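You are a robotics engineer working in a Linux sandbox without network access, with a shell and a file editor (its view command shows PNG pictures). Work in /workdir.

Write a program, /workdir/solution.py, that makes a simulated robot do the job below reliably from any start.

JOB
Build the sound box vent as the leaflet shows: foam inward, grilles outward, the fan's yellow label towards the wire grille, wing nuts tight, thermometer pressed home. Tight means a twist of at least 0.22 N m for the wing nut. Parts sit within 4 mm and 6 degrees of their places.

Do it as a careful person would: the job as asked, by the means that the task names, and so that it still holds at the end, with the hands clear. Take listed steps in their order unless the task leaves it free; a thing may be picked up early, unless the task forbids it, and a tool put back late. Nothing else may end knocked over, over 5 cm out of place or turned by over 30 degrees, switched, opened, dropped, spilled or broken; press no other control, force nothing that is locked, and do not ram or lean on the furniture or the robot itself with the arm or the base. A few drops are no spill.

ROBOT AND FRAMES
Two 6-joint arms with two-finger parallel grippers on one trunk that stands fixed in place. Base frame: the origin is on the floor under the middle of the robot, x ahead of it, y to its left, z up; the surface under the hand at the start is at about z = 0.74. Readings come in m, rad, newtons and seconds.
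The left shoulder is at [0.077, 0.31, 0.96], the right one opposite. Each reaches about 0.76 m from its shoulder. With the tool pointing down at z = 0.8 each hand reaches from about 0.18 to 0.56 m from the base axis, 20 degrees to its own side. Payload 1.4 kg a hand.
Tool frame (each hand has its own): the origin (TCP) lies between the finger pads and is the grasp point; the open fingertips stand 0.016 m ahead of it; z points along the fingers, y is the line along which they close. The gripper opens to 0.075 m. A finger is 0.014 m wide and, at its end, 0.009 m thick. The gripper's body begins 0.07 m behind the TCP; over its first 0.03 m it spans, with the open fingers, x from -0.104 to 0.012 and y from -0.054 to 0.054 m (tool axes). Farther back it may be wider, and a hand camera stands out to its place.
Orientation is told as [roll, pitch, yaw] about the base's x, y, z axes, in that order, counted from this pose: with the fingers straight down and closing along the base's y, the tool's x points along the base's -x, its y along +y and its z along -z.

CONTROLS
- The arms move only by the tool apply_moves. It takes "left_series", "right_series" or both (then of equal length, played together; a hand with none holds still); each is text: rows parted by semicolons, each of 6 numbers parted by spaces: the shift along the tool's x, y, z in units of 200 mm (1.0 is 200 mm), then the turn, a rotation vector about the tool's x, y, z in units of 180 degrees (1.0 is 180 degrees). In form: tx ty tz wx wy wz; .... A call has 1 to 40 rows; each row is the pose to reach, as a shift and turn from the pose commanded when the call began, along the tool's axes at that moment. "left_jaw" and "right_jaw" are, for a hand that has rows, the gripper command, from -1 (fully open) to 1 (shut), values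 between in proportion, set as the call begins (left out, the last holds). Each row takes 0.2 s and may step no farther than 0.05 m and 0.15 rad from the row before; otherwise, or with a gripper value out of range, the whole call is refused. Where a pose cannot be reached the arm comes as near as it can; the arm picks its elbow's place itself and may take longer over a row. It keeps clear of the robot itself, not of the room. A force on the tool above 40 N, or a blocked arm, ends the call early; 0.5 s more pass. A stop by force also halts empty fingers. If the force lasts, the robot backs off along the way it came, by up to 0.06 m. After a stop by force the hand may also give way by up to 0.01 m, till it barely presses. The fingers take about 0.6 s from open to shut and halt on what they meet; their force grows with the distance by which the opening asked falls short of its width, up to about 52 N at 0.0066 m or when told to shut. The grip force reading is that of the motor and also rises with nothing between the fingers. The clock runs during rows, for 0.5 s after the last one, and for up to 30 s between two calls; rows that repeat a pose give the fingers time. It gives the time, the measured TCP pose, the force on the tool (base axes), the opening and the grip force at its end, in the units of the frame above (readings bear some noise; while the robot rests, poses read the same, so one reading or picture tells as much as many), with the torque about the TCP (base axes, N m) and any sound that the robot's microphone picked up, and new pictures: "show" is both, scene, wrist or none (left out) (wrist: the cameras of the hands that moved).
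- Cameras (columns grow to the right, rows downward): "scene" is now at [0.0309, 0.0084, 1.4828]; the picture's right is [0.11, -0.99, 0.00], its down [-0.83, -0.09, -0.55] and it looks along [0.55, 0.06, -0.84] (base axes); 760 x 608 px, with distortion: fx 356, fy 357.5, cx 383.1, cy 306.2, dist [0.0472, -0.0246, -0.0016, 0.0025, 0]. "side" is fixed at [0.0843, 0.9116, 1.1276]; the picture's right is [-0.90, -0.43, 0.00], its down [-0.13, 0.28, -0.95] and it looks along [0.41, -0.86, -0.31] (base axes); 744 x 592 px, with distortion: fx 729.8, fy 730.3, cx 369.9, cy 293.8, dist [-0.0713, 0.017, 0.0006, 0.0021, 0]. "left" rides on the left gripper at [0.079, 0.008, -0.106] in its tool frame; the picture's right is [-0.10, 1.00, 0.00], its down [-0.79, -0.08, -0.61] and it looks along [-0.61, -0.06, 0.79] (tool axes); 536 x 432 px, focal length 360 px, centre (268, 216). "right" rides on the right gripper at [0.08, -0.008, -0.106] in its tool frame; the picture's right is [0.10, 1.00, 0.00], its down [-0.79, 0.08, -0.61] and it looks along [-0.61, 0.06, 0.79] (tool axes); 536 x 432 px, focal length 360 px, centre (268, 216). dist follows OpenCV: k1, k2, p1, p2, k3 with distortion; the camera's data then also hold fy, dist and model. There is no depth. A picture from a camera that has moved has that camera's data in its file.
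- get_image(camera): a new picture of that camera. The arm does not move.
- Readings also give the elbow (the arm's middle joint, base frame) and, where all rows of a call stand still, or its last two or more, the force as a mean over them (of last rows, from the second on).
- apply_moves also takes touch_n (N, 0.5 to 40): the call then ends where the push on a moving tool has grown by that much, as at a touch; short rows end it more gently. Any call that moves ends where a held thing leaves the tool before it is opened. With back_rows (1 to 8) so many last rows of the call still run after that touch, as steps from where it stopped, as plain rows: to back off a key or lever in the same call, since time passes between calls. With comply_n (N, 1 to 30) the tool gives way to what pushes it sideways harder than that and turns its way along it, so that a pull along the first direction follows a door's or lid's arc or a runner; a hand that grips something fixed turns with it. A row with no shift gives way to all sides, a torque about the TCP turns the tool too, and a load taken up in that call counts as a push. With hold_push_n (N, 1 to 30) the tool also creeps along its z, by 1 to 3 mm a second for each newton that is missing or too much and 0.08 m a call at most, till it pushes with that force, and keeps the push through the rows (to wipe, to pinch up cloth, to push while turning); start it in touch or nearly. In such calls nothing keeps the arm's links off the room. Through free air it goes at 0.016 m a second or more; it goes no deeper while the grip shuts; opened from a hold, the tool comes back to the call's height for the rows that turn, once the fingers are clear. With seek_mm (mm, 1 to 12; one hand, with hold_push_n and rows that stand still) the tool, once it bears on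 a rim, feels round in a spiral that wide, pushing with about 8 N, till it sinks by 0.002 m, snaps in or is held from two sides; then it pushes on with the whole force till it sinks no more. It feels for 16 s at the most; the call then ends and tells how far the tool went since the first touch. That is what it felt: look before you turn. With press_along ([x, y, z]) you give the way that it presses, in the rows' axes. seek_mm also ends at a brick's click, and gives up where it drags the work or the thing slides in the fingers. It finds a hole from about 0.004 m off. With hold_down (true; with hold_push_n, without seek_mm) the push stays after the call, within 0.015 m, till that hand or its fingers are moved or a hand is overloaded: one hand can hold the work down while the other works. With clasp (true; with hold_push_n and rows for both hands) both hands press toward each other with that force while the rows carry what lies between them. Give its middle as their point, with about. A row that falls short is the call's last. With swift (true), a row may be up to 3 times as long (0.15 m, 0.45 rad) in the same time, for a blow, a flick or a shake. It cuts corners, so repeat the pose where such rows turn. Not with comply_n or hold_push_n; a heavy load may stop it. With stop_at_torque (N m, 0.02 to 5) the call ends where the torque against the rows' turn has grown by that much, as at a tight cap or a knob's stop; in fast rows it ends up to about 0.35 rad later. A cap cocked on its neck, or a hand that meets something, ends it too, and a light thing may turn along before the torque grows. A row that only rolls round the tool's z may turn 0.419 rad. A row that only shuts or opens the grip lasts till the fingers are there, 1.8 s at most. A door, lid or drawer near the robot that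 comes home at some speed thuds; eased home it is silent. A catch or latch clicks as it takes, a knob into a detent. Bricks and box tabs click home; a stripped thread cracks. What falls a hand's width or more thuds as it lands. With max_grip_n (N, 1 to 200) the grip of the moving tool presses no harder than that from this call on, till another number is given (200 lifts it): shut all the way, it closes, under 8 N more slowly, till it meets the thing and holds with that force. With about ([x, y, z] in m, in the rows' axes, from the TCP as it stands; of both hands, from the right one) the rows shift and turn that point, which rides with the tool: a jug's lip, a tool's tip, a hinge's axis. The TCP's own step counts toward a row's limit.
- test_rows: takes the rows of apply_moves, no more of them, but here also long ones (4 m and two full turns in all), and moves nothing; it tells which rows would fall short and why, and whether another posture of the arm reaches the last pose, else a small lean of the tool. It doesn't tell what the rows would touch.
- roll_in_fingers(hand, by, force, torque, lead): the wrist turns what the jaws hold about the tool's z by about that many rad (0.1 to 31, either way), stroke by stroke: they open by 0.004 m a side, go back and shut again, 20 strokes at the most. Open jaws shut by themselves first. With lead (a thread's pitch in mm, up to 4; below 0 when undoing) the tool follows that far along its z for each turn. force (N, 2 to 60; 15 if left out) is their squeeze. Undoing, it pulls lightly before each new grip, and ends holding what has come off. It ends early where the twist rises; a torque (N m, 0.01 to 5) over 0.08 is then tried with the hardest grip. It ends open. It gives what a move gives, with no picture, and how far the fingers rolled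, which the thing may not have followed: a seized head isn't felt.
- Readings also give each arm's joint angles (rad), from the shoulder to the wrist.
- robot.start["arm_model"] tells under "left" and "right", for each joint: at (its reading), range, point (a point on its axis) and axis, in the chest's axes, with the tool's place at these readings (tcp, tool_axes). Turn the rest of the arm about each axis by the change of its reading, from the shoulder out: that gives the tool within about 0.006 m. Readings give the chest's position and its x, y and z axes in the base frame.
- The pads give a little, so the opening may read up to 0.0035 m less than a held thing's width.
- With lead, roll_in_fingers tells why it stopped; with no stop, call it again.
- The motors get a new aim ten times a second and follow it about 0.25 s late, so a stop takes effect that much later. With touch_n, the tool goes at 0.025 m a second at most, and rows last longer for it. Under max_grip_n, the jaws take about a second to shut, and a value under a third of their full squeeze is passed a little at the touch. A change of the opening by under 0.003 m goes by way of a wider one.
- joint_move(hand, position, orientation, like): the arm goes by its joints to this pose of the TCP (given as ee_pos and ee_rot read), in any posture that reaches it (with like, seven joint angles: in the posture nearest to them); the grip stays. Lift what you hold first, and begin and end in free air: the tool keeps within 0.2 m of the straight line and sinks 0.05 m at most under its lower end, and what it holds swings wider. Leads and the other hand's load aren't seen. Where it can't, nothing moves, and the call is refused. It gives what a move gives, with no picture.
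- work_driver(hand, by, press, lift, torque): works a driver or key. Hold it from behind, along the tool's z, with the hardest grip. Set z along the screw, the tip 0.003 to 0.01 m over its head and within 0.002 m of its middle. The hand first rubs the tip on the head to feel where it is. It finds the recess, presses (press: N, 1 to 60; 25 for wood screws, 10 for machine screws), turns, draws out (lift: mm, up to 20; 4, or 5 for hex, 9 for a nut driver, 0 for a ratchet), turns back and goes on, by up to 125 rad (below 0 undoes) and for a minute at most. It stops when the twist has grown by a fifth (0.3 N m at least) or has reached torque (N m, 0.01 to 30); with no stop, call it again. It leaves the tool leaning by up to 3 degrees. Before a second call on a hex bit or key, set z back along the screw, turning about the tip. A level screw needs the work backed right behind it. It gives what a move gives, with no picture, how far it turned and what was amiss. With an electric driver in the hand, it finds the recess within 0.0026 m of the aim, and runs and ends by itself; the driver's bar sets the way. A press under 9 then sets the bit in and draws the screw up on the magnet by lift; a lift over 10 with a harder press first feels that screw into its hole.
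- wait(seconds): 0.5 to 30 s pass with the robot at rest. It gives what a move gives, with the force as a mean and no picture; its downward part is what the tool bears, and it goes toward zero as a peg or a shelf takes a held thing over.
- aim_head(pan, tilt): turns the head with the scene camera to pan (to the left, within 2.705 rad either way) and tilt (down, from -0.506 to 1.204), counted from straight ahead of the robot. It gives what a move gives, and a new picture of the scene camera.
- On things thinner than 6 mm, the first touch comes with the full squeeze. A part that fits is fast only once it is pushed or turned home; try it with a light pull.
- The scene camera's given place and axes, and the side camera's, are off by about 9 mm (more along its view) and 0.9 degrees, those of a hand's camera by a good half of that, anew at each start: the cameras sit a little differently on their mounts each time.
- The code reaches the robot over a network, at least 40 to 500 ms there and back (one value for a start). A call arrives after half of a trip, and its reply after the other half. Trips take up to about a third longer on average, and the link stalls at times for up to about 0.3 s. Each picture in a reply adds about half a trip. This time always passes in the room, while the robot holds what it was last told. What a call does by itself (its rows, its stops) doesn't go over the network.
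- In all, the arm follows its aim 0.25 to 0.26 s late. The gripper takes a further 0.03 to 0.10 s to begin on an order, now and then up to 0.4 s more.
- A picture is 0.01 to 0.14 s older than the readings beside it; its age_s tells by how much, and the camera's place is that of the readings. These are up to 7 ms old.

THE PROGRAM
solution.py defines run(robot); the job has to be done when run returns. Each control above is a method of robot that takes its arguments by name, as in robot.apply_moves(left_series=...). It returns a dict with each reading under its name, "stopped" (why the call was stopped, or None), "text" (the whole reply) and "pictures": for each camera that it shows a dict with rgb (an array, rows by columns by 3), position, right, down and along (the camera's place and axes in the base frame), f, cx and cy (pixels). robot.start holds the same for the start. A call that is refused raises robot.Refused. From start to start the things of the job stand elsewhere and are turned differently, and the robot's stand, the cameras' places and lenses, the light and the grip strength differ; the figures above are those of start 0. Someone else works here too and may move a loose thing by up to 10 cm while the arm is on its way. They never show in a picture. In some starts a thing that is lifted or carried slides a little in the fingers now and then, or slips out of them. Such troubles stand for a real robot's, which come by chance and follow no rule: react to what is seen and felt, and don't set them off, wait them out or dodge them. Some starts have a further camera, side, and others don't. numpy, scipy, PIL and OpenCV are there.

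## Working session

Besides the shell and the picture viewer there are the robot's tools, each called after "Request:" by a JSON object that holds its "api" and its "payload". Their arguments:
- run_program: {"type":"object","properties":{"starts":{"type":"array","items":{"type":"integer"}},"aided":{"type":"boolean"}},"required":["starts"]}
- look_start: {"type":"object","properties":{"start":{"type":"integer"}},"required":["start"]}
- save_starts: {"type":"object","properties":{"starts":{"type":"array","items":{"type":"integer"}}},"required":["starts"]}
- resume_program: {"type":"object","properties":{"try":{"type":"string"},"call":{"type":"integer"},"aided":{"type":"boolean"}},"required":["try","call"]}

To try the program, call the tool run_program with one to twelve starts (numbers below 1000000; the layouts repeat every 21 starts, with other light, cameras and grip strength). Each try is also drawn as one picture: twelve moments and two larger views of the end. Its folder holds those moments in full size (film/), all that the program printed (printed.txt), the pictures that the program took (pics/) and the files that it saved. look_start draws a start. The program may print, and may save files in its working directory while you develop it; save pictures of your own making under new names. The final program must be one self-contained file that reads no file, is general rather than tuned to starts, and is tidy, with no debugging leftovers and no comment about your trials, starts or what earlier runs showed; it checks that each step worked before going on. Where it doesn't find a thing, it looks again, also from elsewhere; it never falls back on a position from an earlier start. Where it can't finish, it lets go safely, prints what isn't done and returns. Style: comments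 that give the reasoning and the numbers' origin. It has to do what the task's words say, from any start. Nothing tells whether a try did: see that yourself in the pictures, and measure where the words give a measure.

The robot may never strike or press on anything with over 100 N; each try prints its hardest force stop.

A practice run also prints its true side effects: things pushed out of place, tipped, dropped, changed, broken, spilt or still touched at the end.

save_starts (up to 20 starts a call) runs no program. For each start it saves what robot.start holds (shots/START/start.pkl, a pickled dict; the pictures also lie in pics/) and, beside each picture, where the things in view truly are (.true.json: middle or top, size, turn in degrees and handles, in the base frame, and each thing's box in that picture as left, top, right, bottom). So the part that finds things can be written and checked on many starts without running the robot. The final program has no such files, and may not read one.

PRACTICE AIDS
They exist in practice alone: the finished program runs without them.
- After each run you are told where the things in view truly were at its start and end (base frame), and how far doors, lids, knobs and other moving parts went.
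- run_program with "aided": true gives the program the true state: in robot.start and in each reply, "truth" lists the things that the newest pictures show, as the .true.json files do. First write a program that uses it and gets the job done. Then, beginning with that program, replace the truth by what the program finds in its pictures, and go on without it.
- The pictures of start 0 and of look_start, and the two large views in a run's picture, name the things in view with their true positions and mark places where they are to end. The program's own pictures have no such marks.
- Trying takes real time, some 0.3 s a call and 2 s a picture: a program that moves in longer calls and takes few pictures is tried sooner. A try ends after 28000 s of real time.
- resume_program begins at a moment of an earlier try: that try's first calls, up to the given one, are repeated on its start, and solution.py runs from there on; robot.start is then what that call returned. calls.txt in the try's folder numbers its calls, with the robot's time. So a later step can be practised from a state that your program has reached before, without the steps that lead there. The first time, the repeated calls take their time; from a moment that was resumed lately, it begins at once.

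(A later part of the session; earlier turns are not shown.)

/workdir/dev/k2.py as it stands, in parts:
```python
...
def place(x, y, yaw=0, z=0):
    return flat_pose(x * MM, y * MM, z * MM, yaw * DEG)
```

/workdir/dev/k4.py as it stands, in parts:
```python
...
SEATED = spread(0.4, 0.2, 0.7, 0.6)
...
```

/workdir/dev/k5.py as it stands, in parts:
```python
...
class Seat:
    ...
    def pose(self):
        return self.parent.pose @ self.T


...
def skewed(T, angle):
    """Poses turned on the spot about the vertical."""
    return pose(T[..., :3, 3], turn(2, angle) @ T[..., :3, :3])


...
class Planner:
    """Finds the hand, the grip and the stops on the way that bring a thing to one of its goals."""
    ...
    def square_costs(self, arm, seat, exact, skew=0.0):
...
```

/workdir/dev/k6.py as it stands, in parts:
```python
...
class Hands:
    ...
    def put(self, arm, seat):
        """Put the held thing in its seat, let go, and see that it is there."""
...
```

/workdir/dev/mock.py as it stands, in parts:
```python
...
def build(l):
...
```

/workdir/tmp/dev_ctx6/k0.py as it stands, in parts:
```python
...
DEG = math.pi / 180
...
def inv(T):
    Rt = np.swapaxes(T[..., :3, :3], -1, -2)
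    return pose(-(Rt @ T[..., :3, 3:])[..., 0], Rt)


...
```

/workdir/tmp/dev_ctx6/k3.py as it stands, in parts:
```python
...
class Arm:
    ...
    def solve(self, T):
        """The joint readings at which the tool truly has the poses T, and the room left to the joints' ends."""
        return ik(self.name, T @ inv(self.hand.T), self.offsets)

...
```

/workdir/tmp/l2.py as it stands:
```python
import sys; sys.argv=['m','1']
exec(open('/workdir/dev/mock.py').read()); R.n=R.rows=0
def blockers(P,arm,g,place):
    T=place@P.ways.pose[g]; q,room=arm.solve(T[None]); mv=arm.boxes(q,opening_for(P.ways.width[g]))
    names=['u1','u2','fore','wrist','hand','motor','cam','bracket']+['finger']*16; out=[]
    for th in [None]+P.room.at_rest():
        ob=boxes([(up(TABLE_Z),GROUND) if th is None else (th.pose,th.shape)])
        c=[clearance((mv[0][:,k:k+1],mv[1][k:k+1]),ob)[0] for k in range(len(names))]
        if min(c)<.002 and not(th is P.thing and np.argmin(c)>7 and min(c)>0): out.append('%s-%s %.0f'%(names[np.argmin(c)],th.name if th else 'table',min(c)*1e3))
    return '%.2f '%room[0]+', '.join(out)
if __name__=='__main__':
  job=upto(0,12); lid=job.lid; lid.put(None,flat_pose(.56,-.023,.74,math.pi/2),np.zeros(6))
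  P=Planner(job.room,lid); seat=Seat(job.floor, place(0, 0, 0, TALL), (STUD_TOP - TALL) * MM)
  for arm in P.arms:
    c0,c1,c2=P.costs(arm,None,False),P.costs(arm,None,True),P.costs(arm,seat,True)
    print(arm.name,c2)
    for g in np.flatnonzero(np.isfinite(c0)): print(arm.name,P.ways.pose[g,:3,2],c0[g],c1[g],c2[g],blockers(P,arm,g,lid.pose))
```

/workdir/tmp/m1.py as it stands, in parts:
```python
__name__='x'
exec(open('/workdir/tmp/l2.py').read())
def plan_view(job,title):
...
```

View /workdir/tmp/a.png

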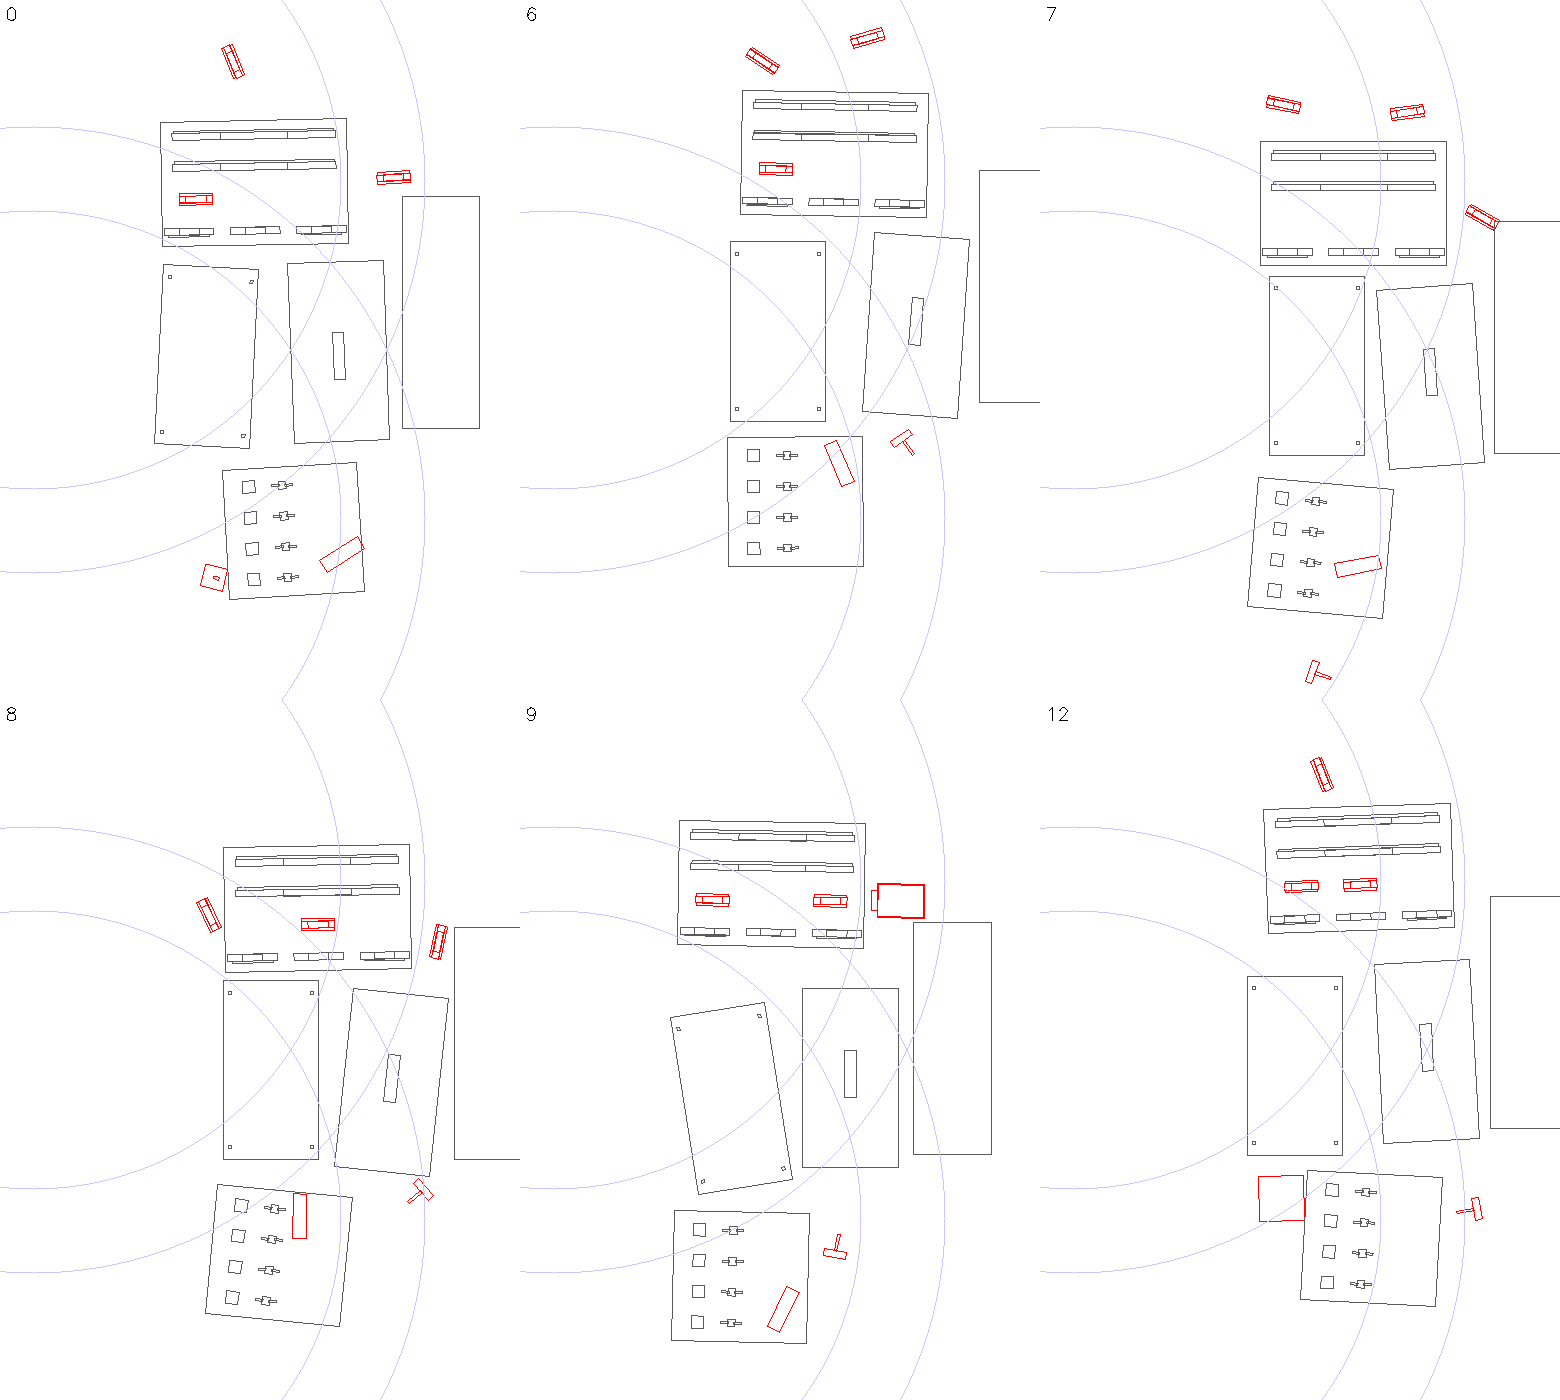

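```bash
cd /workdir; export OMP_NUM_THREADS=1 OPENBLAS_NUM_THREADS=1; cat > tmp/m2.py <<'E'
__name__='x'
exec(open('/workdir/tmp/l2.py').read())
for l,k in((7,2),(8,2),(9,1)):
    job=build(l); th=job.room.things['baffle'][k]
    for o in job.room.things['baffle']:
        if o is not th: o.put(job.floor,place(0,0,90),SEATED)
    P=Planner(job.room,th); arm=job.arms['left']; print('L',l)
    for sk in (0,12,-12,24,-24):
        tools=skewed(th.pose@P.ways.pose,sk*DEG); room=arm.solve(tools)[1]
        c0,c1=P.square_costs(arm,None,False,sk*DEG),P.square_costs(arm,None,True,sk*DEG)
        for g in np.flatnonzero((room>0.0)&(tools[:,2,2]<.1))[:12]:
            print(sk,P.ways.pose[g,:3,3]*1e3,'w',P.ways.width[g].round(3),'lean %.0f'%(np.arccos(-tools[g,2,2])/DEG),c0[g].round(1),c1[g].round(1),blockers(P,arm,g,tools[g]@inv(P.ways.pose[g])))
E
python tmp/m2.py
```

```text
L 7
0 [ 0.   0.  72.3] w 0.021 lean 80 1.2 inf 0.04 bracket-table -11, bracket-rack -29, cam-wall -11, bracket-wall -17
0 [19.   0.  72.3] w 0.021 lean 80 0.3 inf 0.11 bracket-table -11, bracket-rack -29, hand-wall -20, bracket-wall -26
0 [19.   0.  72.3] w 0.021 lean 72 0.7 inf 0.06 cam-rack -7, hand-wall -8, bracket-wall -27
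0 [19.  0. 13.] w 0.021 lean 90 0.6 inf 0.06 bracket-table -100, hand-rack -6, motor-wall -31, motor-wall -35
0 [19.  0. 43.] w 0.021 lean 90 0.3 inf 0.09 bracket-table -70, bracket-rack -21, motor-wall -31, motor-wall -35
0 [19.  0. 13.] w 0.021 lean 74 0.9 inf 0.05 cam-table -53, bracket-rack -38, motor-wall -39, motor-wall -26
0 [19.  0. 43.] w 0.021 lean 74 0.6 inf 0.07 cam-table -23, bracket-rack -39, hand-wall -22, bracket-wall -27
12 [-19.    0.   72.3] w 0.021 lean 80 2.3 inf 0.03 bracket-table -11, bracket-rack -29, bracket-wall -22, finger-baffle -3
12 [ 0.   0.  72.3] w 0.021 lean 80 0.3 inf 0.09 bracket-table -11, bracket-rack -29, bracket-wall -19
12 [19.   0.  72.3] w 0.021 lean 80 0.2 inf 0.16 bracket-table -11, bracket-rack -29, hand-wall -20
12 [ 0.   0.  72.3] w 0.021 lean 72 1.0 inf 0.05 cam-rack -7, cam-wall -26
12 [19.   0.  72.3] w 0.021 lean 72 0.3 inf 0.12 cam-rack -7, cam-wall -24
12 [19.   0.  72.3] w 0.021 lean 64 1.6 inf 0.04 cam-wall -22
12 [19.  0. 13.] w 0.021 lean 90 0.3 inf 0.12 bracket-table -100, hand-rack -6, motor-wall -48, fore-wall -2
12 [19.  0. 43.] w 0.021 lean 90 0.2 inf 0.15 bracket-table -70, bracket-rack -21, fore-wall -44, fore-wall -1
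12 [19.  0. 13.] w 0.021 lean 74 0.3 inf 0.10 cam-table -53, bracket-rack -38, motor-wall -41
12 [19.  0. 43.] w 0.021 lean 74 0.3 inf 0.12 cam-table -23, bracket-rack -39, hand-wall -24
-12 [19.   0.  72.3] w 0.021 lean 80 3.8 inf 0.02 bracket-table -11, cam-rack -27, hand-wall -20, cam-wall -18
-12 [19.  0. 43.] w 0.021 lean 90 inf inf 0.01 bracket-table -70, bracket-rack -21, hand-wall -25, fore-wall -55
24 [-19.    0.   72.3] w 0.021 lean 80 1.0 inf 0.05 bracket-table -11, bracket-rack -29, hand-grille -1, finger-baffle -9
24 [ 0.   0.  72.3] w 0.021 lean 80 0.3 inf 0.12 bracket-table -11, bracket-rack -29, hand-wall -12, finger-baffle -4
24 [19.   0.  72.3] w 0.021 lean 80 0.1 inf 0.18 bracket-table -11, bracket-rack -29, hand-wall -21, finger-baffle -1
24 [ 0.   0.  72.3] w 0.021 lean 72 0.6 inf 0.07 cam-rack -7, hand-wall -5, finger-baffle -4
24 [19.   0.  72.3] w 0.021 lean 72 0.2 inf 0.14 cam-rack -7, hand-wall -10, finger-baffle -1
24 [19.   0.  72.3] w 0.021 lean 64 0.8 inf 0.06 cam-wall -6, finger-baffle -1
24 [19.  0. 13.] w 0.021 lean 90 0.2 inf 0.14 bracket-table -100, hand-rack -6, fore-wall -34, finger-baffle -1
24 [19.  0. 43.] w 0.021 lean 90 0.2 inf 0.18 bracket-table -70, bracket-rack -21, fore-wall -32, finger-baffle -1
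24 [19.  0. 13.] w 0.021 lean 74 0.2 inf 0.12 cam-table -53, bracket-rack -38, hand-wall -28, finger-baffle -1
24 [19.  0. 43.] w 0.021 lean 74 0.2 inf 0.14 cam-table -23, bracket-rack -39, hand-wall -28, finger-baffle -1
24 [19.  0. 43.] w 0.021 lean 58 inf inf 0.00 hand-wall -17, finger-baffle -1
L 8
0 [ 0.   -7.19 46.51] w 0.06 lean 64 3.7 inf 0.03 cam-rack -9, hand-grille -25
0 [ 0.   -7.19 75.51] w 0.06 lean 64 3.7 inf 0.03 finger-grille -5
0 [ 0.   -7.61 45.47] w 0.06 lean 72 0.3 inf 0.10 cam-table -14, cam-rack -31, hand-grille -24
0 [ 0.   -7.61 74.47] w 0.06 lean 72 0.3 inf 0.10 cam-rack -3, hand-grille -10
0 [ 0.   -7.88 44.39] w 0.06 lean 80 0.2 inf 0.14 bracket-table -37, bracket-rack -54, hand-grille -23, fore-wall -6
0 [ 0.   -7.88 73.39] w 0.06 lean 80 0.2 inf 0.15 bracket-table -8, bracket-rack -26, hand-grille -21
0 [ 0.   -8.   43.28] w 0.06 lean 88 0.2 inf 0.15 bracket-table -62, bracket-rack -29, hand-grille -22, fore-wall -15
0 [ 0.   -8.   72.28] w 0.06 lean 88 0.2 inf 0.17 bracket-table -33, bracket-rack -51, hand-grille -22, fore-wall -9
12 [ 0.   -7.19 46.51] w 0.06 lean 64 7.0 inf 0.02 cam-rack -9, hand-grille -29
12 [ 0.   -7.19 75.51] w 0.06 lean 64 7.0 10.0 0.02 hand-grille 0
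12 [ 0.   -7.61 45.47] w 0.06 lean 72 0.4 inf 0.09 cam-table -14, cam-rack -31, hand-grille -37
12 [ 0.   -7.61 74.47] w 0.06 lean 72 0.3 inf 0.10 cam-rack -3, hand-grille -10
12 [ 0.   -7.88 44.39] w 0.06 lean 80 0.2 inf 0.13 bracket-table -37, bracket-rack -54, wrist-filter -14, hand-grille -37
12 [ 0.   -7.88 73.39] w 0.06 lean 80 0.2 inf 0.15 bracket-table -8, bracket-rack -26, hand-grille -21
12 [ 0.   -8.   43.28] w 0.06 lean 88 0.2 inf 0.14 bracket-table -62, bracket-rack -29, wrist-filter -16, hand-grille -37
12 [ 0.   -8.   72.28] w 0.06 lean 88 0.2 inf 0.16 bracket-table -33, bracket-rack -51, wrist-filter -12, hand-grille -31
-12 [ 0.   -7.19 46.51] w 0.06 lean 64 inf inf 0.01 cam-rack -9, finger-grille -24, bracket-wall -18
-12 [ 0.   -7.19 75.51] w 0.06 lean 64 inf inf 0.01 finger-grille -10, bracket-wall -18
-12 [ 0.   -7.61 45.47] w 0.06 lean 72 0.5 inf 0.07 cam-table -14, cam-rack -31, finger-grille -25, bracket-wall -19
-12 [ 0.   -7.61 74.47] w 0.06 lean 72 0.5 inf 0.08 cam-rack -3, finger-grille -16, bracket-wall -19
-12 [ 0.   -7.88 44.39] w 0.06 lean 80 0.3 inf 0.11 bracket-table -37, bracket-rack -54, finger-grille -23, wrist-wall -23
-12 [ 0.   -7.88 73.39] w 0.06 lean 80 0.2 inf 0.13 bracket-table -8, bracket-rack -26, finger-grille -20, bracket-wall -19
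-12 [ 0.   -8.   43.28] w 0.06 lean 88 0.3 inf 0.12 bracket-table -62, bracket-rack -29, finger-grille -20, fore-wall -39
-12 [ 0.   -8.   72.28] w 0.06 lean 88 0.2 inf 0.14 bracket-table -33, bracket-rack -51, finger-grille -20, fore-wall -22
24 [ 0.   -7.61 45.47] w 0.06 lean 72 0.8 inf 0.05 cam-table -14, cam-rack -31, bracket-filter -15, hand-grille -39
24 [ 0.   -7.61 74.47] w 0.06 lean 72 0.7 inf 0.06 cam-rack -3, bracket-filter -17, cam-grille -15
24 [ 0.   -7.88 44.39] w 0.06 lean 80 0.4 inf 0.09 bracket-table -37, bracket-rack -37, wrist-filter -16, hand-grille -50
24 [ 0.   -7.88 73.39] w 0.06 lean 80 0.3 inf 0.10 bracket-table -8, bracket-rack -26, bracket-filter -16, hand-grille -21
24 [ 0.   -8.   43.28] w 0.06 lean 88 0.3 inf 0.10 bracket-table -62, bracket-rack -29, wrist-filter -41, fore-louvre -21, hand-grille -53
24 [ 0.   -8.   72.28] w 0.06 lean 88 0.2 inf 0.12 bracket-table -33, bracket-rack -40, fore-filter -22, hand-grille -31
-24 [ 0.   -7.61 45.47] w 0.06 lean 72 8.2 inf 0.01 cam-table -14, cam-rack -31, finger-grille -16, cam-wall -11, bracket-wall -1
-24 [ 0.   -7.61 74.47] w 0.06 lean 72 4.9 inf 0.02 cam-rack -3, finger-grille -14, cam-wall -29, bracket-wall -1
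-24 [ 0.   -7.88 44.39] w 0.06 lean 80 0.9 inf 0.05 bracket-table -37, bracket-rack -54, finger-grille -14, wrist-wall -24, motor-wall -2
-24 [ 0.   -7.88 73.39] w 0.06 lean 80 0.6 inf 0.06 bracket-table -8, bracket-rack -26, finger-grille -14, cam-wall -21, bracket-wall -1
-24 [ 0.   -8.   43.28] w 0.06 lean 88 0.7 inf 0.06 bracket-table -62, bracket-rack -29, finger-grille -13, fore-wall -43, fore-wall -6
-24 [ 0.   -8.   72.28] w 0.06 lean 88 0.4 inf 0.08 bracket-table -33, bracket-rack -51, finger-grille -12, fore-wall -21, fore-wall -5
L 9
0 [19.  0. 13.] w 0.021 lean 90 0.4 inf 0.08 hand-table -46, hand-rack -64, hand-wall -38, wrist-wall -35
0 [19.  0. 43.] w 0.021 lean 90 0.1 inf 0.21 hand-table -46, hand-rack -64, fore-wall -36, wrist-wall -35
0 [ 0.  0. 10.] w 0.021 lean 90 0.4 inf 0.09 hand-table -46, hand-rack -43, fore-filter -14, fore-louvre -20, hand-grille -25, wrist-lid -39
0 [ 0.    6.3  38.07] w 0.06 lean 38 0.3 inf 0.12 finger-table -1, hand-grille -2
0 [ 0.    6.3  67.07] w 0.06 lean 38 inf inf 0.01 finger-table -1
0 [19.  0. 13.] w 0.021 lean 90 0.1 inf 0.23 hand-table -46, hand-rack -64, hand-wall -41, fore-wall -62
0 [19.  0. 43.] w 0.021 lean 90 0.1 inf 0.20 hand-table -46, hand-rack -64, hand-wall -29, fore-wall -64
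0 [ 0.  0. 10.] w 0.021 lean 90 0.1 inf 0.25 hand-table -46, hand-rack -58, fore-filter -23, fore-louvre -19, hand-grille -40, wrist-lid -13
0 [ 0.  0. 10.] w 0.021 lean 90 0.2 inf 0.12 hand-table -46, hand-rack -64, fore-filter -44, fore-louvre -33, hand-grille -46, cam-wall -18
0 [ 0.  0. 10.] w 0.021 lean 90 9.2 inf 0.01 hand-table -46, hand-rack -64, fore-filter -29, fore-louvre -15, hand-grille -46, bracket-wall -11, cam-wall -10
0 [ 0.  0. 10.] w 0.021 lean 90 inf inf 0.00 hand-table -46, hand-rack -64, hand-grille 1, fore-wall -43, bracket-wall -1
0 [-19.   0.  13.] w 0.021 lean 90 0.3 inf 0.12 hand-table -46, hand-rack -31, bracket-filter -8, fore-louvre -17, finger-grille -16, wrist-lid -39
12 [19.  0. 13.] w 0.021 lean 90 9.8 inf 0.01 hand-table -46, hand-rack -64, fore-wall -53, motor-wall -4
12 [19.  0. 43.] w 0.021 lean 90 0.2 inf 0.13 hand-table -46, hand-rack -64, fore-wall -53, motor-wall -4
12 [ 0.    6.3  38.07] w 0.06 lean 38 0.3 inf 0.11 finger-table -1
12 [19.  0. 13.] w 0.021 lean 90 0.3 inf 0.11 hand-table -46, hand-rack -64, hand-wall -39, wrist-wall -46
12 [19.  0. 43.] w 0.021 lean 90 0.1 inf 0.24 hand-table -46, hand-rack -64, fore-wall -30, wrist-wall -46
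12 [ 0.  0. 10.] w 0.021 lean 90 0.2 inf 0.13 hand-table -46, hand-rack -47, fore-filter -15, fore-louvre -16, hand-grille -29, wrist-lid -35
12 [19.  0. 13.] w 0.021 lean 90 0.1 inf 0.20 hand-table -46, hand-rack -64, hand-wall -35, fore-wall -61
12 [19.  0. 43.] w 0.021 lean 90 0.2 inf 0.16 hand-table -46, hand-rack -64, hand-wall -33, fore-wall -64
12 [ 0.  0. 10.] w 0.021 lean 90 0.1 inf 0.25 hand-table -46, hand-rack -61, fore-filter -27, fore-louvre -22, hand-grille -42, wrist-lid -4
12 [ 0.  0. 10.] w 0.021 lean 90 0.4 inf 0.09 hand-table -46, hand-rack -64, fore-filter -51, fore-louvre -37, hand-grille -46, cam-wall -17
12 [ 0.  0. 10.] w 0.021 lean 90 3.4 inf 0.02 hand-table -46, hand-rack -64, fore-wall -53, motor-wall -3
12 [19.  0. 13.] w 0.021 lean 90 0.1 inf 0.25 hand-table -46, hand-rack -57, hand-wall -23, fore-wall -60
-12 [19.  0. 13.] w 0.021 lean 90 0.1 inf 0.19 hand-table -46, hand-rack -64, hand-wall -43, fore-wall -60
-12 [19.  0. 43.] w 0.021 lean 90 0.1 inf 0.23 hand-table -46, hand-rack -64, hand-wall -25, fore-wall -61
-12 [ 0.  0. 10.] w 0.021 lean 90 0.1 inf 0.21 hand-table -46, hand-rack -55, fore-filter -20, fore-louvre -16, hand-grille -37, wrist-lid -21
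-12 [ 0.    6.3  38.07] w 0.06 lean 38 0.3 inf 0.12 finger-table -1, cam-wall -13
-12 [ 0.    6.3  67.07] w 0.06 lean 38 inf inf 0.00 finger-table -1, cam-wall -13
-12 [19.  0. 13.] w 0.021 lean 90 1.1 inf 0.04 hand-table -46, hand-rack -64, finger-wall -21, fore-wall -54
-12 [19.  0. 43.] w 0.021 lean 90 0.7 inf 0.06 hand-table -46, hand-rack -64, hand-wall -20, fore-wall -60
-12 [ 0.  0. 10.] w 0.021 lean 90 0.2 inf 0.16 hand-table -46, hand-rack -64, fore-filter -38, fore-louvre -29, hand-grille -46, cam-wall -17
-12 [ 0.  0. 10.] w 0.021 lean 90 1.6 inf 0.03 hand-table -46, hand-rack -64, fore-filter -39, fore-louvre -23, hand-grille -46, bracket-wall -10, bracket-wall -8
-12 [-19.   0.  13.] w 0.021 lean 90 0.5 inf 0.08 hand-table -46, hand-rack -27, bracket-filter -10, fore-louvre -21, finger-grille -12, wrist-lid -39
-12 [ 0.  0. 10.] w 0.021 lean 90 0.5 inf 0.07 hand-table -46, hand-rack -64, fore-wall -44, motor-wall -26
-12 [-19.   0.  13.] w 0.021 lean 90 0.1 inf 0.24 hand-table -46, hand-rack -43, fore-filter -13, fore-louvre -17, hand-grille -27, wrist-lid -28
24 [19.  0. 43.] w 0.021 lean 90 0.3 inf 0.10 hand-table -46, hand-rack -61, hand-grille -6, fore-wall -21, bracket-wall -3
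24 [ 0.    6.3  38.07] w 0.06 lean 38 0.6 inf 0.08 finger-table -1, bracket-filter -4, cam-grille -18, finger-baffle -3
24 [19.  0. 13.] w 0.021 lean 90 1.9 inf 0.03 hand-table -46, hand-rack -64, fore-wall -50, motor-wall -16
24 [19.  0. 43.] w 0.021 lean 90 0.2 inf 0.15 hand-table -46, hand-rack -64, fore-wall -50, motor-wall -16
24 [ 0.  0. 10.] w 0.021 lean 90 inf inf 0.00 hand-table -46, hand-rack -32, fore-filter -12, fore-louvre -47, hand-grille -18, wrist-lid -39
24 [19.  0. 13.] w 0.021 lean 90 0.2 inf 0.15 hand-table -46, hand-rack -64, hand-wall -41, wrist-wall -55
24 [19.  0. 43.] w 0.021 lean 90 0.1 inf 0.27 hand-table -46, hand-rack -64, fore-wall -24, wrist-wall -53
24 [ 0.  0. 10.] w 0.021 lean 90 0.2 inf 0.17 hand-table -46, hand-rack -51, fore-filter -17, fore-louvre -16, hand-grille -33, wrist-lid -29
24 [19.  0. 13.] w 0.021 lean 90 0.2 inf 0.12 hand-table -46, hand-rack -64, hand-wall -28, fore-wall -57
24 [19.  0. 43.] w 0.021 lean 90 0.2 inf 0.12 hand-table -46, hand-rack -64, hand-wall -25, fore-wall -61
24 [ 0.  0. 10.] w 0.021 lean 90 0.1 inf 0.20 hand-table -46, hand-rack -63, fore-filter -32, fore-louvre -25, hand-grille -44, cam-wall -7
24 [ 0.  0. 10.] w 0.021 lean 90 0.7 inf 0.06 hand-table -46, hand-rack -64, fore-filter -50, fore-louvre -31, hand-grille -46, cam-wall -15
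-24 [19.  0. 13.] w 0.021 lean 90 0.2 inf 0.12 hand-table -46, hand-rack -64, hand-wall -28, fore-wall -57
-24 [19.  0. 43.] w 0.021 lean 90 0.2 inf 0.12 hand-table -46, hand-rack -64, hand-wall -25, fore-wall -61
-24 [ 0.  0. 10.] w 0.021 lean 90 0.1 inf 0.20 hand-table -46, hand-rack -63, fore-filter -32, fore-louvre -25, hand-grille -44, cam-wall -7
-24 [ 0.    6.3  38.07] w 0.06 lean 38 0.4 inf 0.09 finger-table -1, cam-wall -22, finger-baffle -3
-24 [ 0.  0. 10.] w 0.021 lean 90 0.7 inf 0.06 hand-table -46, hand-rack -64, fore-filter -50, fore-louvre -31, hand-grille -46, cam-wall -15
-24 [-19.   0.  13.] w 0.021 lean 90 1.6 inf 0.03 hand-table -46, hand-rack -23, bracket-filter -10, fore-louvre -28, finger-grille -7, wrist-lid -39
-24 [ 0.  0. 10.] w 0.021 lean 90 1.0 inf 0.05 hand-table -46, hand-rack -64, fore-wall -51, motor-wall -15
-24 [-19.   0.  13.] w 0.021 lean 90 0.1 inf 0.20 hand-table -46, hand-rack -39, bracket-filter -10, fore-louvre -16, hand-grille -23, wrist-lid -37
-24 [-19.   0.  43.] w 0.021 lean 90 0.3 inf 0.10 hand-table -46, hand-rack -24, fore-filter -16, fore-louvre -19, hand-grille -12, wrist-lid -37
-24 [ 0.  0. 10.] w 0.021 lean 90 0.2 inf 0.18 hand-table -46, hand-rack -64, hand-wall -30, wrist-wall -51
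-24 [-19.   0.  13.] w 0.021 lean 90 0.2 inf 0.17 hand-table -46, hand-rack -57, fore-filter -27, fore-louvre -27, hand-grille -39, cam-wall -4, wrist-lid 1
-24 [-19.   0.  43.] w 0.021 lean 90 0.1 inf 0.25 hand-table -46, fore-rack -49, fore-filter -33, fore-louvre -18, hand-grille -22, cam-wall -3, wrist-lid 1
```

```bash
cd /workdir; for r in runs/0*; do n=$(cat $r/out.txt $r/printed.txt 2>/dev/null | grep -c "   width"); s=$(cat $r/out.txt $r/printed.txt 2>/dev/null | grep "!!.*left the" | cut -c1-60 | tr '\n' ' '); echo -n "${r#runs/}:$n $s| "; done; echo; for r in runs/0*; do grep -H -B7 -A3 "!!.*left the" $r/out.txt 2>/dev/null | cut -c6-170 | grep -v "@\|glance"; done | head -70
```

```text
004_start0:0 | 005_start0:0 | 006_start13:0 | 006_start3:0 | 007_start4:0 | 008_start42:0 | 008_start43:0 | 008_start44:0 | 008_start45:0 | 008_start46:0 | 008_start47:0 | 008_start48:0 | 008_start49:0 | 008_start50:0 | 008_start51:0 | 008_start52:0 | 009_start47:3 | 010_start42:0 | 010_start47:0 | 011_start47:0 | 012_start47:1 | 013_start49:1 | 014_start45:0 | 014_start49:1 | 015_start42:0 | 016_start24:21 | 016_start34:9    !! 79 stopped stopped in row 12 (left hand): the held thi | 017_start24:0 | 018_start24:4 | 018_start34:4 | 019_start63:0 | 019_start64:0 | 019_start65:0 | 019_start68:0 | 019_start70:0 | 019_start71:0 | 019_start76:0 | 019_start82:0 | 020_start45:12    !! 60 stopped stopped in row 8 (left hand): the held thin | 020_start55:2 | 021_start85:5    !! 134 stopped stopped in row 9 (left hand): the held thi | 021_start87:4 | 022_start87:13 | 022_start98:11 | 023_start108:23 | 023_start119:21 | 024_start108:3 | 
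016_start34/out.txt-   find baffle False 1.86 (0.35 20137.94 9826.83) (2.16 2.12 2.16 2.13 2.13) 5760 [371.3 435.4 788.0] [-0.0 -0.0 1.0] -8.91
016_start34/out.txt-   truth baffle [373.0 434.0 788.0] -8.00 0 belief off [-1.7 1.4 -0.0]
016_start34/out.txt-  plan baffle ((left [0.0 0.0 75.0] [0.0 0.0 -1.0] 1)) 2.49 2
016_start34/out.txt-   confirm baffle 1 0.70 8557.25 0.85 [-1.8 0.4 0.4] [-0.1 -0.1 0.9]
016_start34/out.txt-   width 0.02 0.021 grip off [-0.7 0.6 -1.1] [0.1 -0.2 -0.0]
016_start34/out.txt:   !! 79 stopped stopped in row 12 (left hand): the held thing left the tool; the commanded pose is now the measured one
016_start34/out.txt-  TROUBLE stopped in row 12 (left hand): the held thing left the tool; the commanded pose is now the measured one 79
020_start45/out.txt-   truth wall [331.0 100.0 795.0] -90.00 0 belief off [2.7 1.8 1.0]
020_start45/out.txt-== step 4 (1) call 50 cpu 73.09 t 151.60
020_start45/out.txt-  plan wall ((left [0.0 2.2 75.0] [0.1 0.0 -1.0] 2) (left [48.0 2.2 75.0] [0.1 0.0 -1.0] 1)) 5.53 4 0
020_start45/out.txt-   confirm wall 1 0.61 17435.63 0.83 [0.1 0.9 0.0] [0.3 0.1 -0.0]
020_start45/out.txt-   width 0.0162 0.0164 grip off [-2.2 -0.1 -0.6] [-0.1 -0.4 0.1]
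020_start45/out.txt:   !! 60 stopped stopped in row 8 (left hand): the held thing left the tool; the commanded pose is now the measured one
020_start45/out.txt-  TROUBLE stopped in row 8 (left hand): the held thing left the tool; the commanded pose is now the measured one 60
020_start45/out.txt-   loosened after 0.45 0.44
021_start85/out.txt-   truth baffle [552.0 331.0 797.0] -7.00 0 belief off [4.7 -5.2 0.4]
021_start85/out.txt-  plan baffle ((left [0.0 0.0 75.0] [0.5 0.0 -0.8] 1)) 3.06 2 0
021_start85/out.txt-   confirm baffle 1 0.46 9701.60 0.81 [-0.4 -0.1 -0.2] [0.2 0.0 0.2]
021_start85/out.txt-   confirm baffle 4 0.45 9618.61 0.81 [0.3 -0.3 -0.7] [0.1 -0.1 0.2]
021_start85/out.txt-   width 0.0201 0.021 grip off [-0.1 0.3 0.4] [-0.2 -0.1 -0.1]
021_start85/out.txt:   !! 134 stopped stopped in row 9 (left hand): the held thing left the tool; the commanded pose is now the measured one
021_start85/out.txt-  TROUBLE stopped in row 9 (left hand): the held thing left the tool; the commanded pose is now the measured one 134
021_start85/out.txt-   find rack False 3.04 (0.70 31559.89 14980.66) (3.54 1.48 1.09 1.26) 2017 [560.9 354.6 749.4] [0.0 0.0 1.0] -7.60
021_start85/out.txt-   find tray False 2.84 (0.63 19808.12 8964.81) (3.34 2.94 1.78 1.97 2.00 3.13 1.99) 12913 [489.8 -259.7 758.8] [0.0 0.0 1.0] 1.22
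```

```bash
cd /workdir; for r in 016_start34 018_start34 020_start45 021_start85; do echo "--- $r"; grep "== \|width\|TROUBLE\|FAILED\|truth" runs/$r/out.txt | cut -c1-110 | awk '{printf "%s; ", $0}' | sed 's/  */ /g; s/grip off[^;]*//g; s/belief off[^;]*//g; s/cpu [0-9.]*//g' | cut -c1-1500; echo; done; python - <<'E'
import pickle
for r,n in (('016_start34',79),('020_start45',60),('021_start85',134)):
    try: L=pickle.load(open(f'/workdir/runs/{r}/log.pkl','rb'))
    except Exception as e: print(r,e); continue
    for c,name,k,o in L:
        if n-2<=c<=n: print(r,c,name,len(k.get('left_series','').split(';')),o['t'],o['left_ee_pos'],o['left_grip_width'],o['text'][-120:].replace('\n',' ') if c==n else '')
E
```

```text
--- 016_start34
== step 0 call 0 ; == step 1 call 4 ; == step 2 call 13 ; == step 3 (baffle 2) call 13 ; width 0.0199 0.021 ; truth baffle [393.0 -109.0 795.0] 7.00 0 ; == step 4 (baffle 1) call 36 ; TROUBLE the baffle is not where it was 38; truth baffle [343.0 229.0 797.0] 0 0 ; width 0.0201 0.021 ; truth baffle [360.0 -63.0 795.0] 7.00 0 ; == step 5 (baffle 0) call 69 ; truth baffle [373.0 434.0 788.0] -8.00 0 ; width 0.02 0.021 ; TROUBLE stopped in row 12 (left hand): the held thing left the tool; the commanded pose is now the measured ; TROUBLE the baffle cannot be found 94; TROUBLE the baffle cannot be found 109; TROUBLE the baffle cannot be found 124; truth baffle [393.0 -109.0 795.0] 7.00 0 ; width 0.0199 0.021 ; truth baffle [382.0 -10.0 795.0] 7.00 0 ; == step 6 (fan 0) call 159 ; truth fan [548.0 -375.0 818.0] -6.00 0 ; width 0.0244 0.02492 ; TROUBLE the fan does not go home 203; TROUBLE the fan does not go home 236; truth fan [386.0 -160.0 786.0] 7.00 0 ; == step 7 (filter 0) call 251 ; width 0.0108 0.012 ; truth filter [362.0 36.0 795.0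] 7.00 0 ; == step 8 (louvre 0) call 275 ; width 0.0134 0.01502 ; truth louvre [313.0 -36.0 794.0] -83.00 1 ; width 0.0136 0.01502 ; truth louvre [357.0 78.0 795.0] -173.00 0 ; == step 9 (grille 0) call 329 ; width 0.0135 0.01502 ; TROUBLE the grille does not go home 377; TROUBLE the grille does not go home 419; TROUBLE the grille does not go home 463; TROUBLE the grille does not go home 503; TROUBLE the grille does not go home 546; 

--- 018_start34
== step 0 call 0 ; == step 1 call 4 ; == step 2 (<<run_path>.Job object at 0x7f3db13430e0>) call 13 ; TROUBLE the nut is not where it was 16; truth nut [468.0 -324.0 787.0] -6.00 0 ; TROUBLE the nut is not where it was 21; truth nut [468.0 -324.0 787.0] -6.00 0 ; width 0.0134 0.014 ; width 0.0134; width 0.0131; width 0.0024; == end call 75; 

--- 020_start45
== step 0 call 0  t 0; == step 1 call 4  t 7.30; == step 2 call 13  t 70.40; == step 3 (0) call 13  t 70.40; width 0.0159 0.0164 ; truth wall [331.0 100.0 795.0] -90.00 0 ; == step 4 (1) call 50  t 151.60; width 0.0162 0.0164 ; TROUBLE stopped in row 8 (left hand): the held thing left the tool; the commanded pose is now the measured o; truth wall [478.0 481.0 797.0] 0 10 ; TROUBLE out of reach 66; truth wall [478.0 481.0 797.0] 0 10 ; width 0.016 0.0164 ; truth wall [479.0 420.0 797.0] 0 0 ; width 0.0161 0.0164 ; TROUBLE the wall does not go home 152; TROUBLE the wall does not go home 194; truth wall [440.0 103.0 795.0] 90.00 0 ; == step 5 call 214  t 512.80; truth lid [590.0 100.0 755.0] -90.00 0 ; TROUBLE out of reach 218; truth lid [590.0 100.0 755.0] -90.00 0 ; TROUBLE no way to bring the lid 222; truth lid [590.0 100.0 755.0] -90.00 0 ; TROUBLE no way to bring the lid 226; == FAILED 5 no way to bring the lid; == step 6 (0) call 226  t 567.60; width 0.0208 0.022 ; TROUBLE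 the buffer is not where it was 257; truth buffer [314.0 -36.0 767.0] -179.00 0 ; width 0.0199 0.022 ; truth buffer [313.0 240.0 846.0] 97.00 10 ; TROUBLE the buffer does not sit right 282; truth buffer [313.0 240.0 846.0] 97.00 10 ; width 0.0203 0.022 ; truth buffer [313.0 240.0 846.0] 120.00 10 ; TROUBLE the buffer does not sit right 305; truth buffer [313.0 240.0 846.0] 120.00 10 ; width 0.0206 0.022 ; TROUBLE the buffer is not where it was 339; truth buffer [312.0 240.0 846.0] 119.00 10 ; == step 7 (1

--- 021_start85
== step 0 call 0  t 0; == step 1 call 4  t 4.60; == step 2 call 13  t 62.90; width 0.0223 0.0221 ; truth floor [369.0 50.0 807.0] -89.00 0 ; == step 3 (baffle 2) call 26  t 85.00; truth baffle [448.0 343.0 797.0] -7.00 0 ; width 0.0197 0.021 ; truth baffle [384.0 3.0 795.0] 1.00 0 ; == step 4 (baffle 1) call 64  t 179.30; truth baffle [384.0 3.0 795.0] 1.00 0 ; width 0 0.06 ; TROUBLE the fingers did not get the baffle 115; truth baffle [552.0 331.0 797.0] -7.00 0 ; width 0.0201 0.021 ; TROUBLE stopped in row 9 (left hand): the held thing left the tool; the commanded pose is now the measured o; truth baffle [628.0 327.0 790.0] 90.00 90 ; width 0.0199 0.021 ; TROUBLE the place does not show 156; TROUBLE the place does not show 161; TROUBLE the place does not show 166; TROUBLE the place does not show 171; TROUBLE the place does not show 176; 

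016_start34 77 apply_moves 2 199.4 [0.3751, 0.4386, 0.8228] 0.02 
016_start34 78 apply_moves 2 200.7 [0.376, 0.4387, 0.8376] 0.02 
016_start34 79 apply_moves 30 204.0 [0.4317, 0.3214, 0.9647] 0.0 lt: [0.0, 0.949] stopped in row 12 (left hand): the held thing left the tool; the commanded pose is now the measured one
020_start45 58 apply_moves 2 171.9 [0.4807, 0.4674, 0.8302] 0.0162 
020_start45 59 apply_moves 4 173.4 [0.4794, 0.4662, 0.8481] 0.0171 
020_start45 60 apply_moves 8 175.8 [0.4791, 0.4139, 0.8758] 0.0001 ilt: [0.0, 0.949] stopped in row 8 (left hand): the held thing left the tool; the commanded pose is now the measured one
021_start85 132 apply_moves 2 390.9 [0.5532, 0.331, 0.8308] 0.0201 
021_start85 133 apply_moves 4 392.3 [0.5504, 0.3311, 0.8469] 0.0201 
021_start85 134 apply_moves 23 394.8 [0.5267, 0.2606, 0.9629] 0.0 ilt: [0.0, 0.951] stopped in row 9 (left hand): the held thing left the tool; the commanded pose is now the measured one
```

```bash
cd /workdir; cp -r dev tmp/dev_ctx7; grep -n "^class \|^def \|    def " dev/k1.py | tr '\n' ';' | cut -c1-1800; echo; sed -n '/^class Shape/,/^class World/p' dev/k1.py | head -150
```

```text
10:def box(material, x, y, z):;16:def rod(material, diameter, span, at=(0, 0), axis=2, sides=16):;24:class Shape:;25:    def __init__(self, *solids):;49:    def spots(self):;63:    def seams(self):;72:    def moved(self, T):;75:    def cast(self, origin, rays):;86:    def distance(self, points):;94:def spread(xy, z, tilt, yaw):;99:class Node:;102:    def __init__(self, world, name, parent=None, T=None, sigma=None, shape=None):;109:    def put(self, parent, T, sigma, level=False):;114:    def loosen(self, sigma, level=False):;119:    def fade(self, keep, sigma):;126:    def hang(self, parent, sigma):;131:    def pose(self):;135: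    def line(self):;143:def soft(x):;147:class Picture:;150:    def __init__(self, data, camera):;187:    def pixels(self, points):;199:    def project(self, points):;202:    def rays(self, pixels):;209:    def edges(self, reach):;222:    def inside(self, pixels, margin=3):;225:    def suit(self, pixels, material):;230:class World:;231:    def __init__(self):;235:    def save(self):;238:    def restore(self, saved):;243:    def cast(self, origin, rays, without=()):;263:    def outline(self, picture, things, spacing):;300:    def slopes(self, picture, s):;316:    def shift(self, change):;326:def edge_peaks(picture, s, reach, most=6):;352:def settle(A, places, strength, weight, z, widths):;365:def fit(world, picture, things, least=0.0, spacing=7, tries=48):;411:def backdrop(world, picture, thing, poses):;430:def likeness(picture, shape, poses, maps, thin=1):;453:def edginess(picture, shape, poses, maps, reach):;468:def distinct(shape, poses, rank, count):;479:def hunt(world, picture, thing, poses, sigma, keep=3, prior=lambda T: np.zeros(len(T)), twins=()):;489:    def worth(T, scale):;502:    def match(T):;

class Shape:
    def __init__(self, *solids):
        planes, edges, faces, self.first = [], [], [], []
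        self.solids = solids
        for material, corners in solids:
            hull = ConvexHull(corners * MM)
            eq = hull.equations
            self.first.append(sum(map(len, planes)))
            planes.append(eq[np.unique(eq.round(5), axis=0, return_index=True)[1]])
            for i, triangle in enumerate(hull.simplices):
                faces.append([*hull.points[triangle], eq[i, :3], [material] * 3])
                for k, j in enumerate(hull.neighbors[i]):
                    if j > i and eq[i, :3] @ eq[j, :3] < 0.9999:
                        edges.append([*hull.points[np.delete(triangle, k)], eq[i, :3], eq[j, :3]])
        self.material = np.repeat([m for m, _ in solids], [len(p) for p in planes])
        self.planes, self.edges = np.vstack(planes), np.array(edges)
        self.corners = np.vstack([c for _, c in solids]) * MM
        self.centre = (self.corners.min(0) + self.corners.max(0)) / 2
        self.radius = np.linalg.norm(self.corners - self.centre, axis=1).max()
        self.faces = np.array(faces)
        # For keeping clear, each solid but the mere markings counts as the box around it.
        limits = np.array([(c.min(0), c.max(0)) for _, c in solids if np.ptp(c, axis=0).min() > 1.6]) * MM
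        self.frames, self.halves = pose(limits.mean(1)), (limits[:, 1] - limits[:, 0]) / 2

    def spots(self):
        """Points strewn over the outside: place, normal, material, and the area each stands for."""
        f, n = self.faces, np.arange(520) + 0.5
        area = np.linalg.norm(np.cross(f[:, 1] - f[:, 0], f[:, 2] - f[:, 0]), axis=1) / 2
        # Small faces get more than their share, since they tell most about a pose.
        share = area ** 0.7 / (area ** 0.7).sum()
        pick = np.searchsorted(np.cumsum(share), n / len(n))
        f, area = f[pick], (area / share / len(n))[pick]
        u, v = np.sqrt(n * 0.7548777 % 1)[:, None], (n * 0.5698403 % 1)[:, None]
        points = f[:, 0] + u * (f[:, 1] - f[:, 0] + v * (f[:, 2] - f[:, 1]))
        out = self.distance(points + 1e-5 * f[:, 3]) > 0
        return points[out], f[out, 3], f[out, 4, 0].astype(int), area[out]

    def seams(self):
        """Points strewn along the edges: place, direction, and the normals of the two faces."""
        e, n = self.edges, (np.arange(200) + 0.5) / 200
        length = np.linalg.norm(e[:, 1] - e[:, 0], axis=1)
        e = e[np.searchsorted(np.cumsum(length) / length.sum(), n)]
        points = e[:, 0] + (e[:, 1] - e[:, 0]) * (n * 123.607 % 1)[:, None]
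        out = self.distance(points + 1e-5 * (e[:, 2] + e[:, 3])) > 0
        return points[out], unit(e[:, 1] - e[:, 0])[out], e[out, 2], e[out, 3]

    def moved(self, T):
        return [(material, carry(T, corners * MM) / MM) for material, corners in self.solids]

    def cast(self, origin, rays):
        """How far along each ray the shape is met (inf if not), and on which of its planes."""
        with np.errstate(divide="ignore", invalid="ignore"):
            slope = rays @ self.planes[:, :3].T
            t = -(self.planes[:, :3] @ origin + self.planes[:, 3]) / slope
        entry = np.where(slope < 0, t, -np.inf)
        enter = np.maximum.reduceat(entry, self.first, axis=1)
        leave = np.minimum.reduceat(np.where(slope >= 0, t, np.inf), self.first, axis=1)
        far = np.where((enter < leave) & (enter > 0), enter, np.inf).min(1)
        return far, (entry == far[:, None]).argmax(1)

    def distance(self, points):
        """Distance of points from the shape: below zero inside, and never overstated."""
        return np.maximum.reduceat(points @ self.planes[:, :3].T + self.planes[:, 3], self.first, axis=-1).min(-1)


# ---------------------------------------------------------------------------------------------
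# What is believed about the room: a tree of poses with one covariance (a Kalman filter).

def spread(xy, z, tilt, yaw):
    """Standard deviations of a pose, from millimetres and degrees."""
    return np.array([xy * MM, xy * MM, z * MM, tilt * DEG, tilt * DEG, yaw * DEG])


class Node:
    """A pose: the parent's, times a known part (read), times an estimated part (T)."""

    def __init__(self, world, name, parent=None, T=None, sigma=None, shape=None):
        self.world, self.name, self.shape, self.read = world, name, shape, np.eye(4)
        self.slots = np.arange(6) + len(world.cov)
        world.cov = np.pad(world.cov, (0, 6))
        world.nodes.append(self)
        self.put(parent, np.eye(4) if T is None else T, np.zeros(6) if sigma is None else sigma)

    def put(self, parent, T, sigma, level=False):
        self.parent, self.T = parent, np.array(T)
        self.world.cov[self.slots, :] = self.world.cov[:, self.slots] = 0
        self.loosen(sigma, level)

    def loosen(self, sigma, level=False):
        """Add doubt, along the node's own axes or (level) along the base's."""
        R = np.kron(np.eye(2), self.pose[:3, :3].T if level else np.eye(3)) * sigma
        self.world.cov[np.ix_(self.slots, self.slots)] += R @ R.T

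    def fade(self, keep, sigma):
        """Forget part of an error that comes and goes, such as play in the gears."""
        self.T = nudge(keep * gap(np.eye(4), self.T))
        self.world.cov[self.slots, :] *= keep
        self.world.cov[:, self.slots] *= keep
        self.loosen(sigma * math.sqrt(1 - keep ** 2))

    def hang(self, parent, sigma):
        """Make the node ride with another parent, where it stands now."""
        self.put(parent, inv(parent.pose) @ self.pose if parent else self.pose, sigma)

    @property
    def pose(self):
        return (self.parent.pose if self.parent else np.eye(4)) @ self.read @ self.T

    @property
    def line(self):
        return [self] + (self.parent.line if self.parent else [])


# The logarithms of red and of blue over green on the table, as a mean over many cameras.
TABLE_RATIOS = np.array([-0.27, -0.2])


def soft(x):
    return 0.5 + 0.5 * np.tanh(x / 2)


class Picture:
    """A picture, its camera's node and, for each pixel, how well it suits each material."""

    def __init__(self, data, camera):
        self.camera, self.rgb = camera, cv2.GaussianBlur(data["rgb"].astype(np.float32), (0, 0), 0.6)
        self.f = np.array([data["f"], data.get("fy", data["f"])])
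        self.c = np.array([data["cx"], data["cy"]]) - 0.5
        self.dist = np.array(data.get("dist", np.zeros(5)))
        self.size = np.array(self.rgb.shape[1::-1])
        # Ratios of the colour channels tell the materials apart at any brightness; the limits lie midway between
        # the materials' mean ratios. The green table shows each camera's colour cast and each picture's exposure.
        logs = np.log(self.rgb + 8)
        bright, ratios = logs.mean(2), logs[..., ::2] - logs[..., 1:2]
        table = (ratios < [-0.14, -0.05]).all(2) & (bright > 4) & (self.rgb[..., 1] < 245)
        casts = camera.world.casts.setdefault(camera, [])
        if table.sum() > 4000:
            casts.append(np.median(ratios[table], 0) - TABLE_RATIOS)
        red, blue = np.moveaxis(ratios - np.median(casts or [[0, 0]], 0), 2, 0).astype(np.float32)
        exposure = np.percentile(np.append(bright[table], np.full(500, math.log(115))), 75)
        suits = np.ones(red.shape + (OTHER + 1,), np.float32)
        suits[..., GREEN] = soft((-0.13 - red) / 0.025) * soft((0.02 - blue) / 0.03)
        suits[..., BLUE] = soft((-red - 0.12) / 0.03) * soft((blue - 0.15) / 0.03)
        suits[..., YELLOW] = soft((-blue - 0.75) / 0.07)
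        # Wood pales as it nears glare; in the shade its light tints what is grey, so some tints suit both.
        glare = soft((self.rgb[..., 0] - 248) / 2)
        wood, suits[..., WOOD] = (soft((red - blue - limit + 0.1 * glare) / 0.028) * soft((red + 0.03) / 0.025) * (1 - suits[..., YELLOW])
                                  for limit in (np.interp(bright, np.log([70, 150]), [0.29, 0.2]), np.interp(bright, np.log([45, 70]), [0.26, 0.18])))
```

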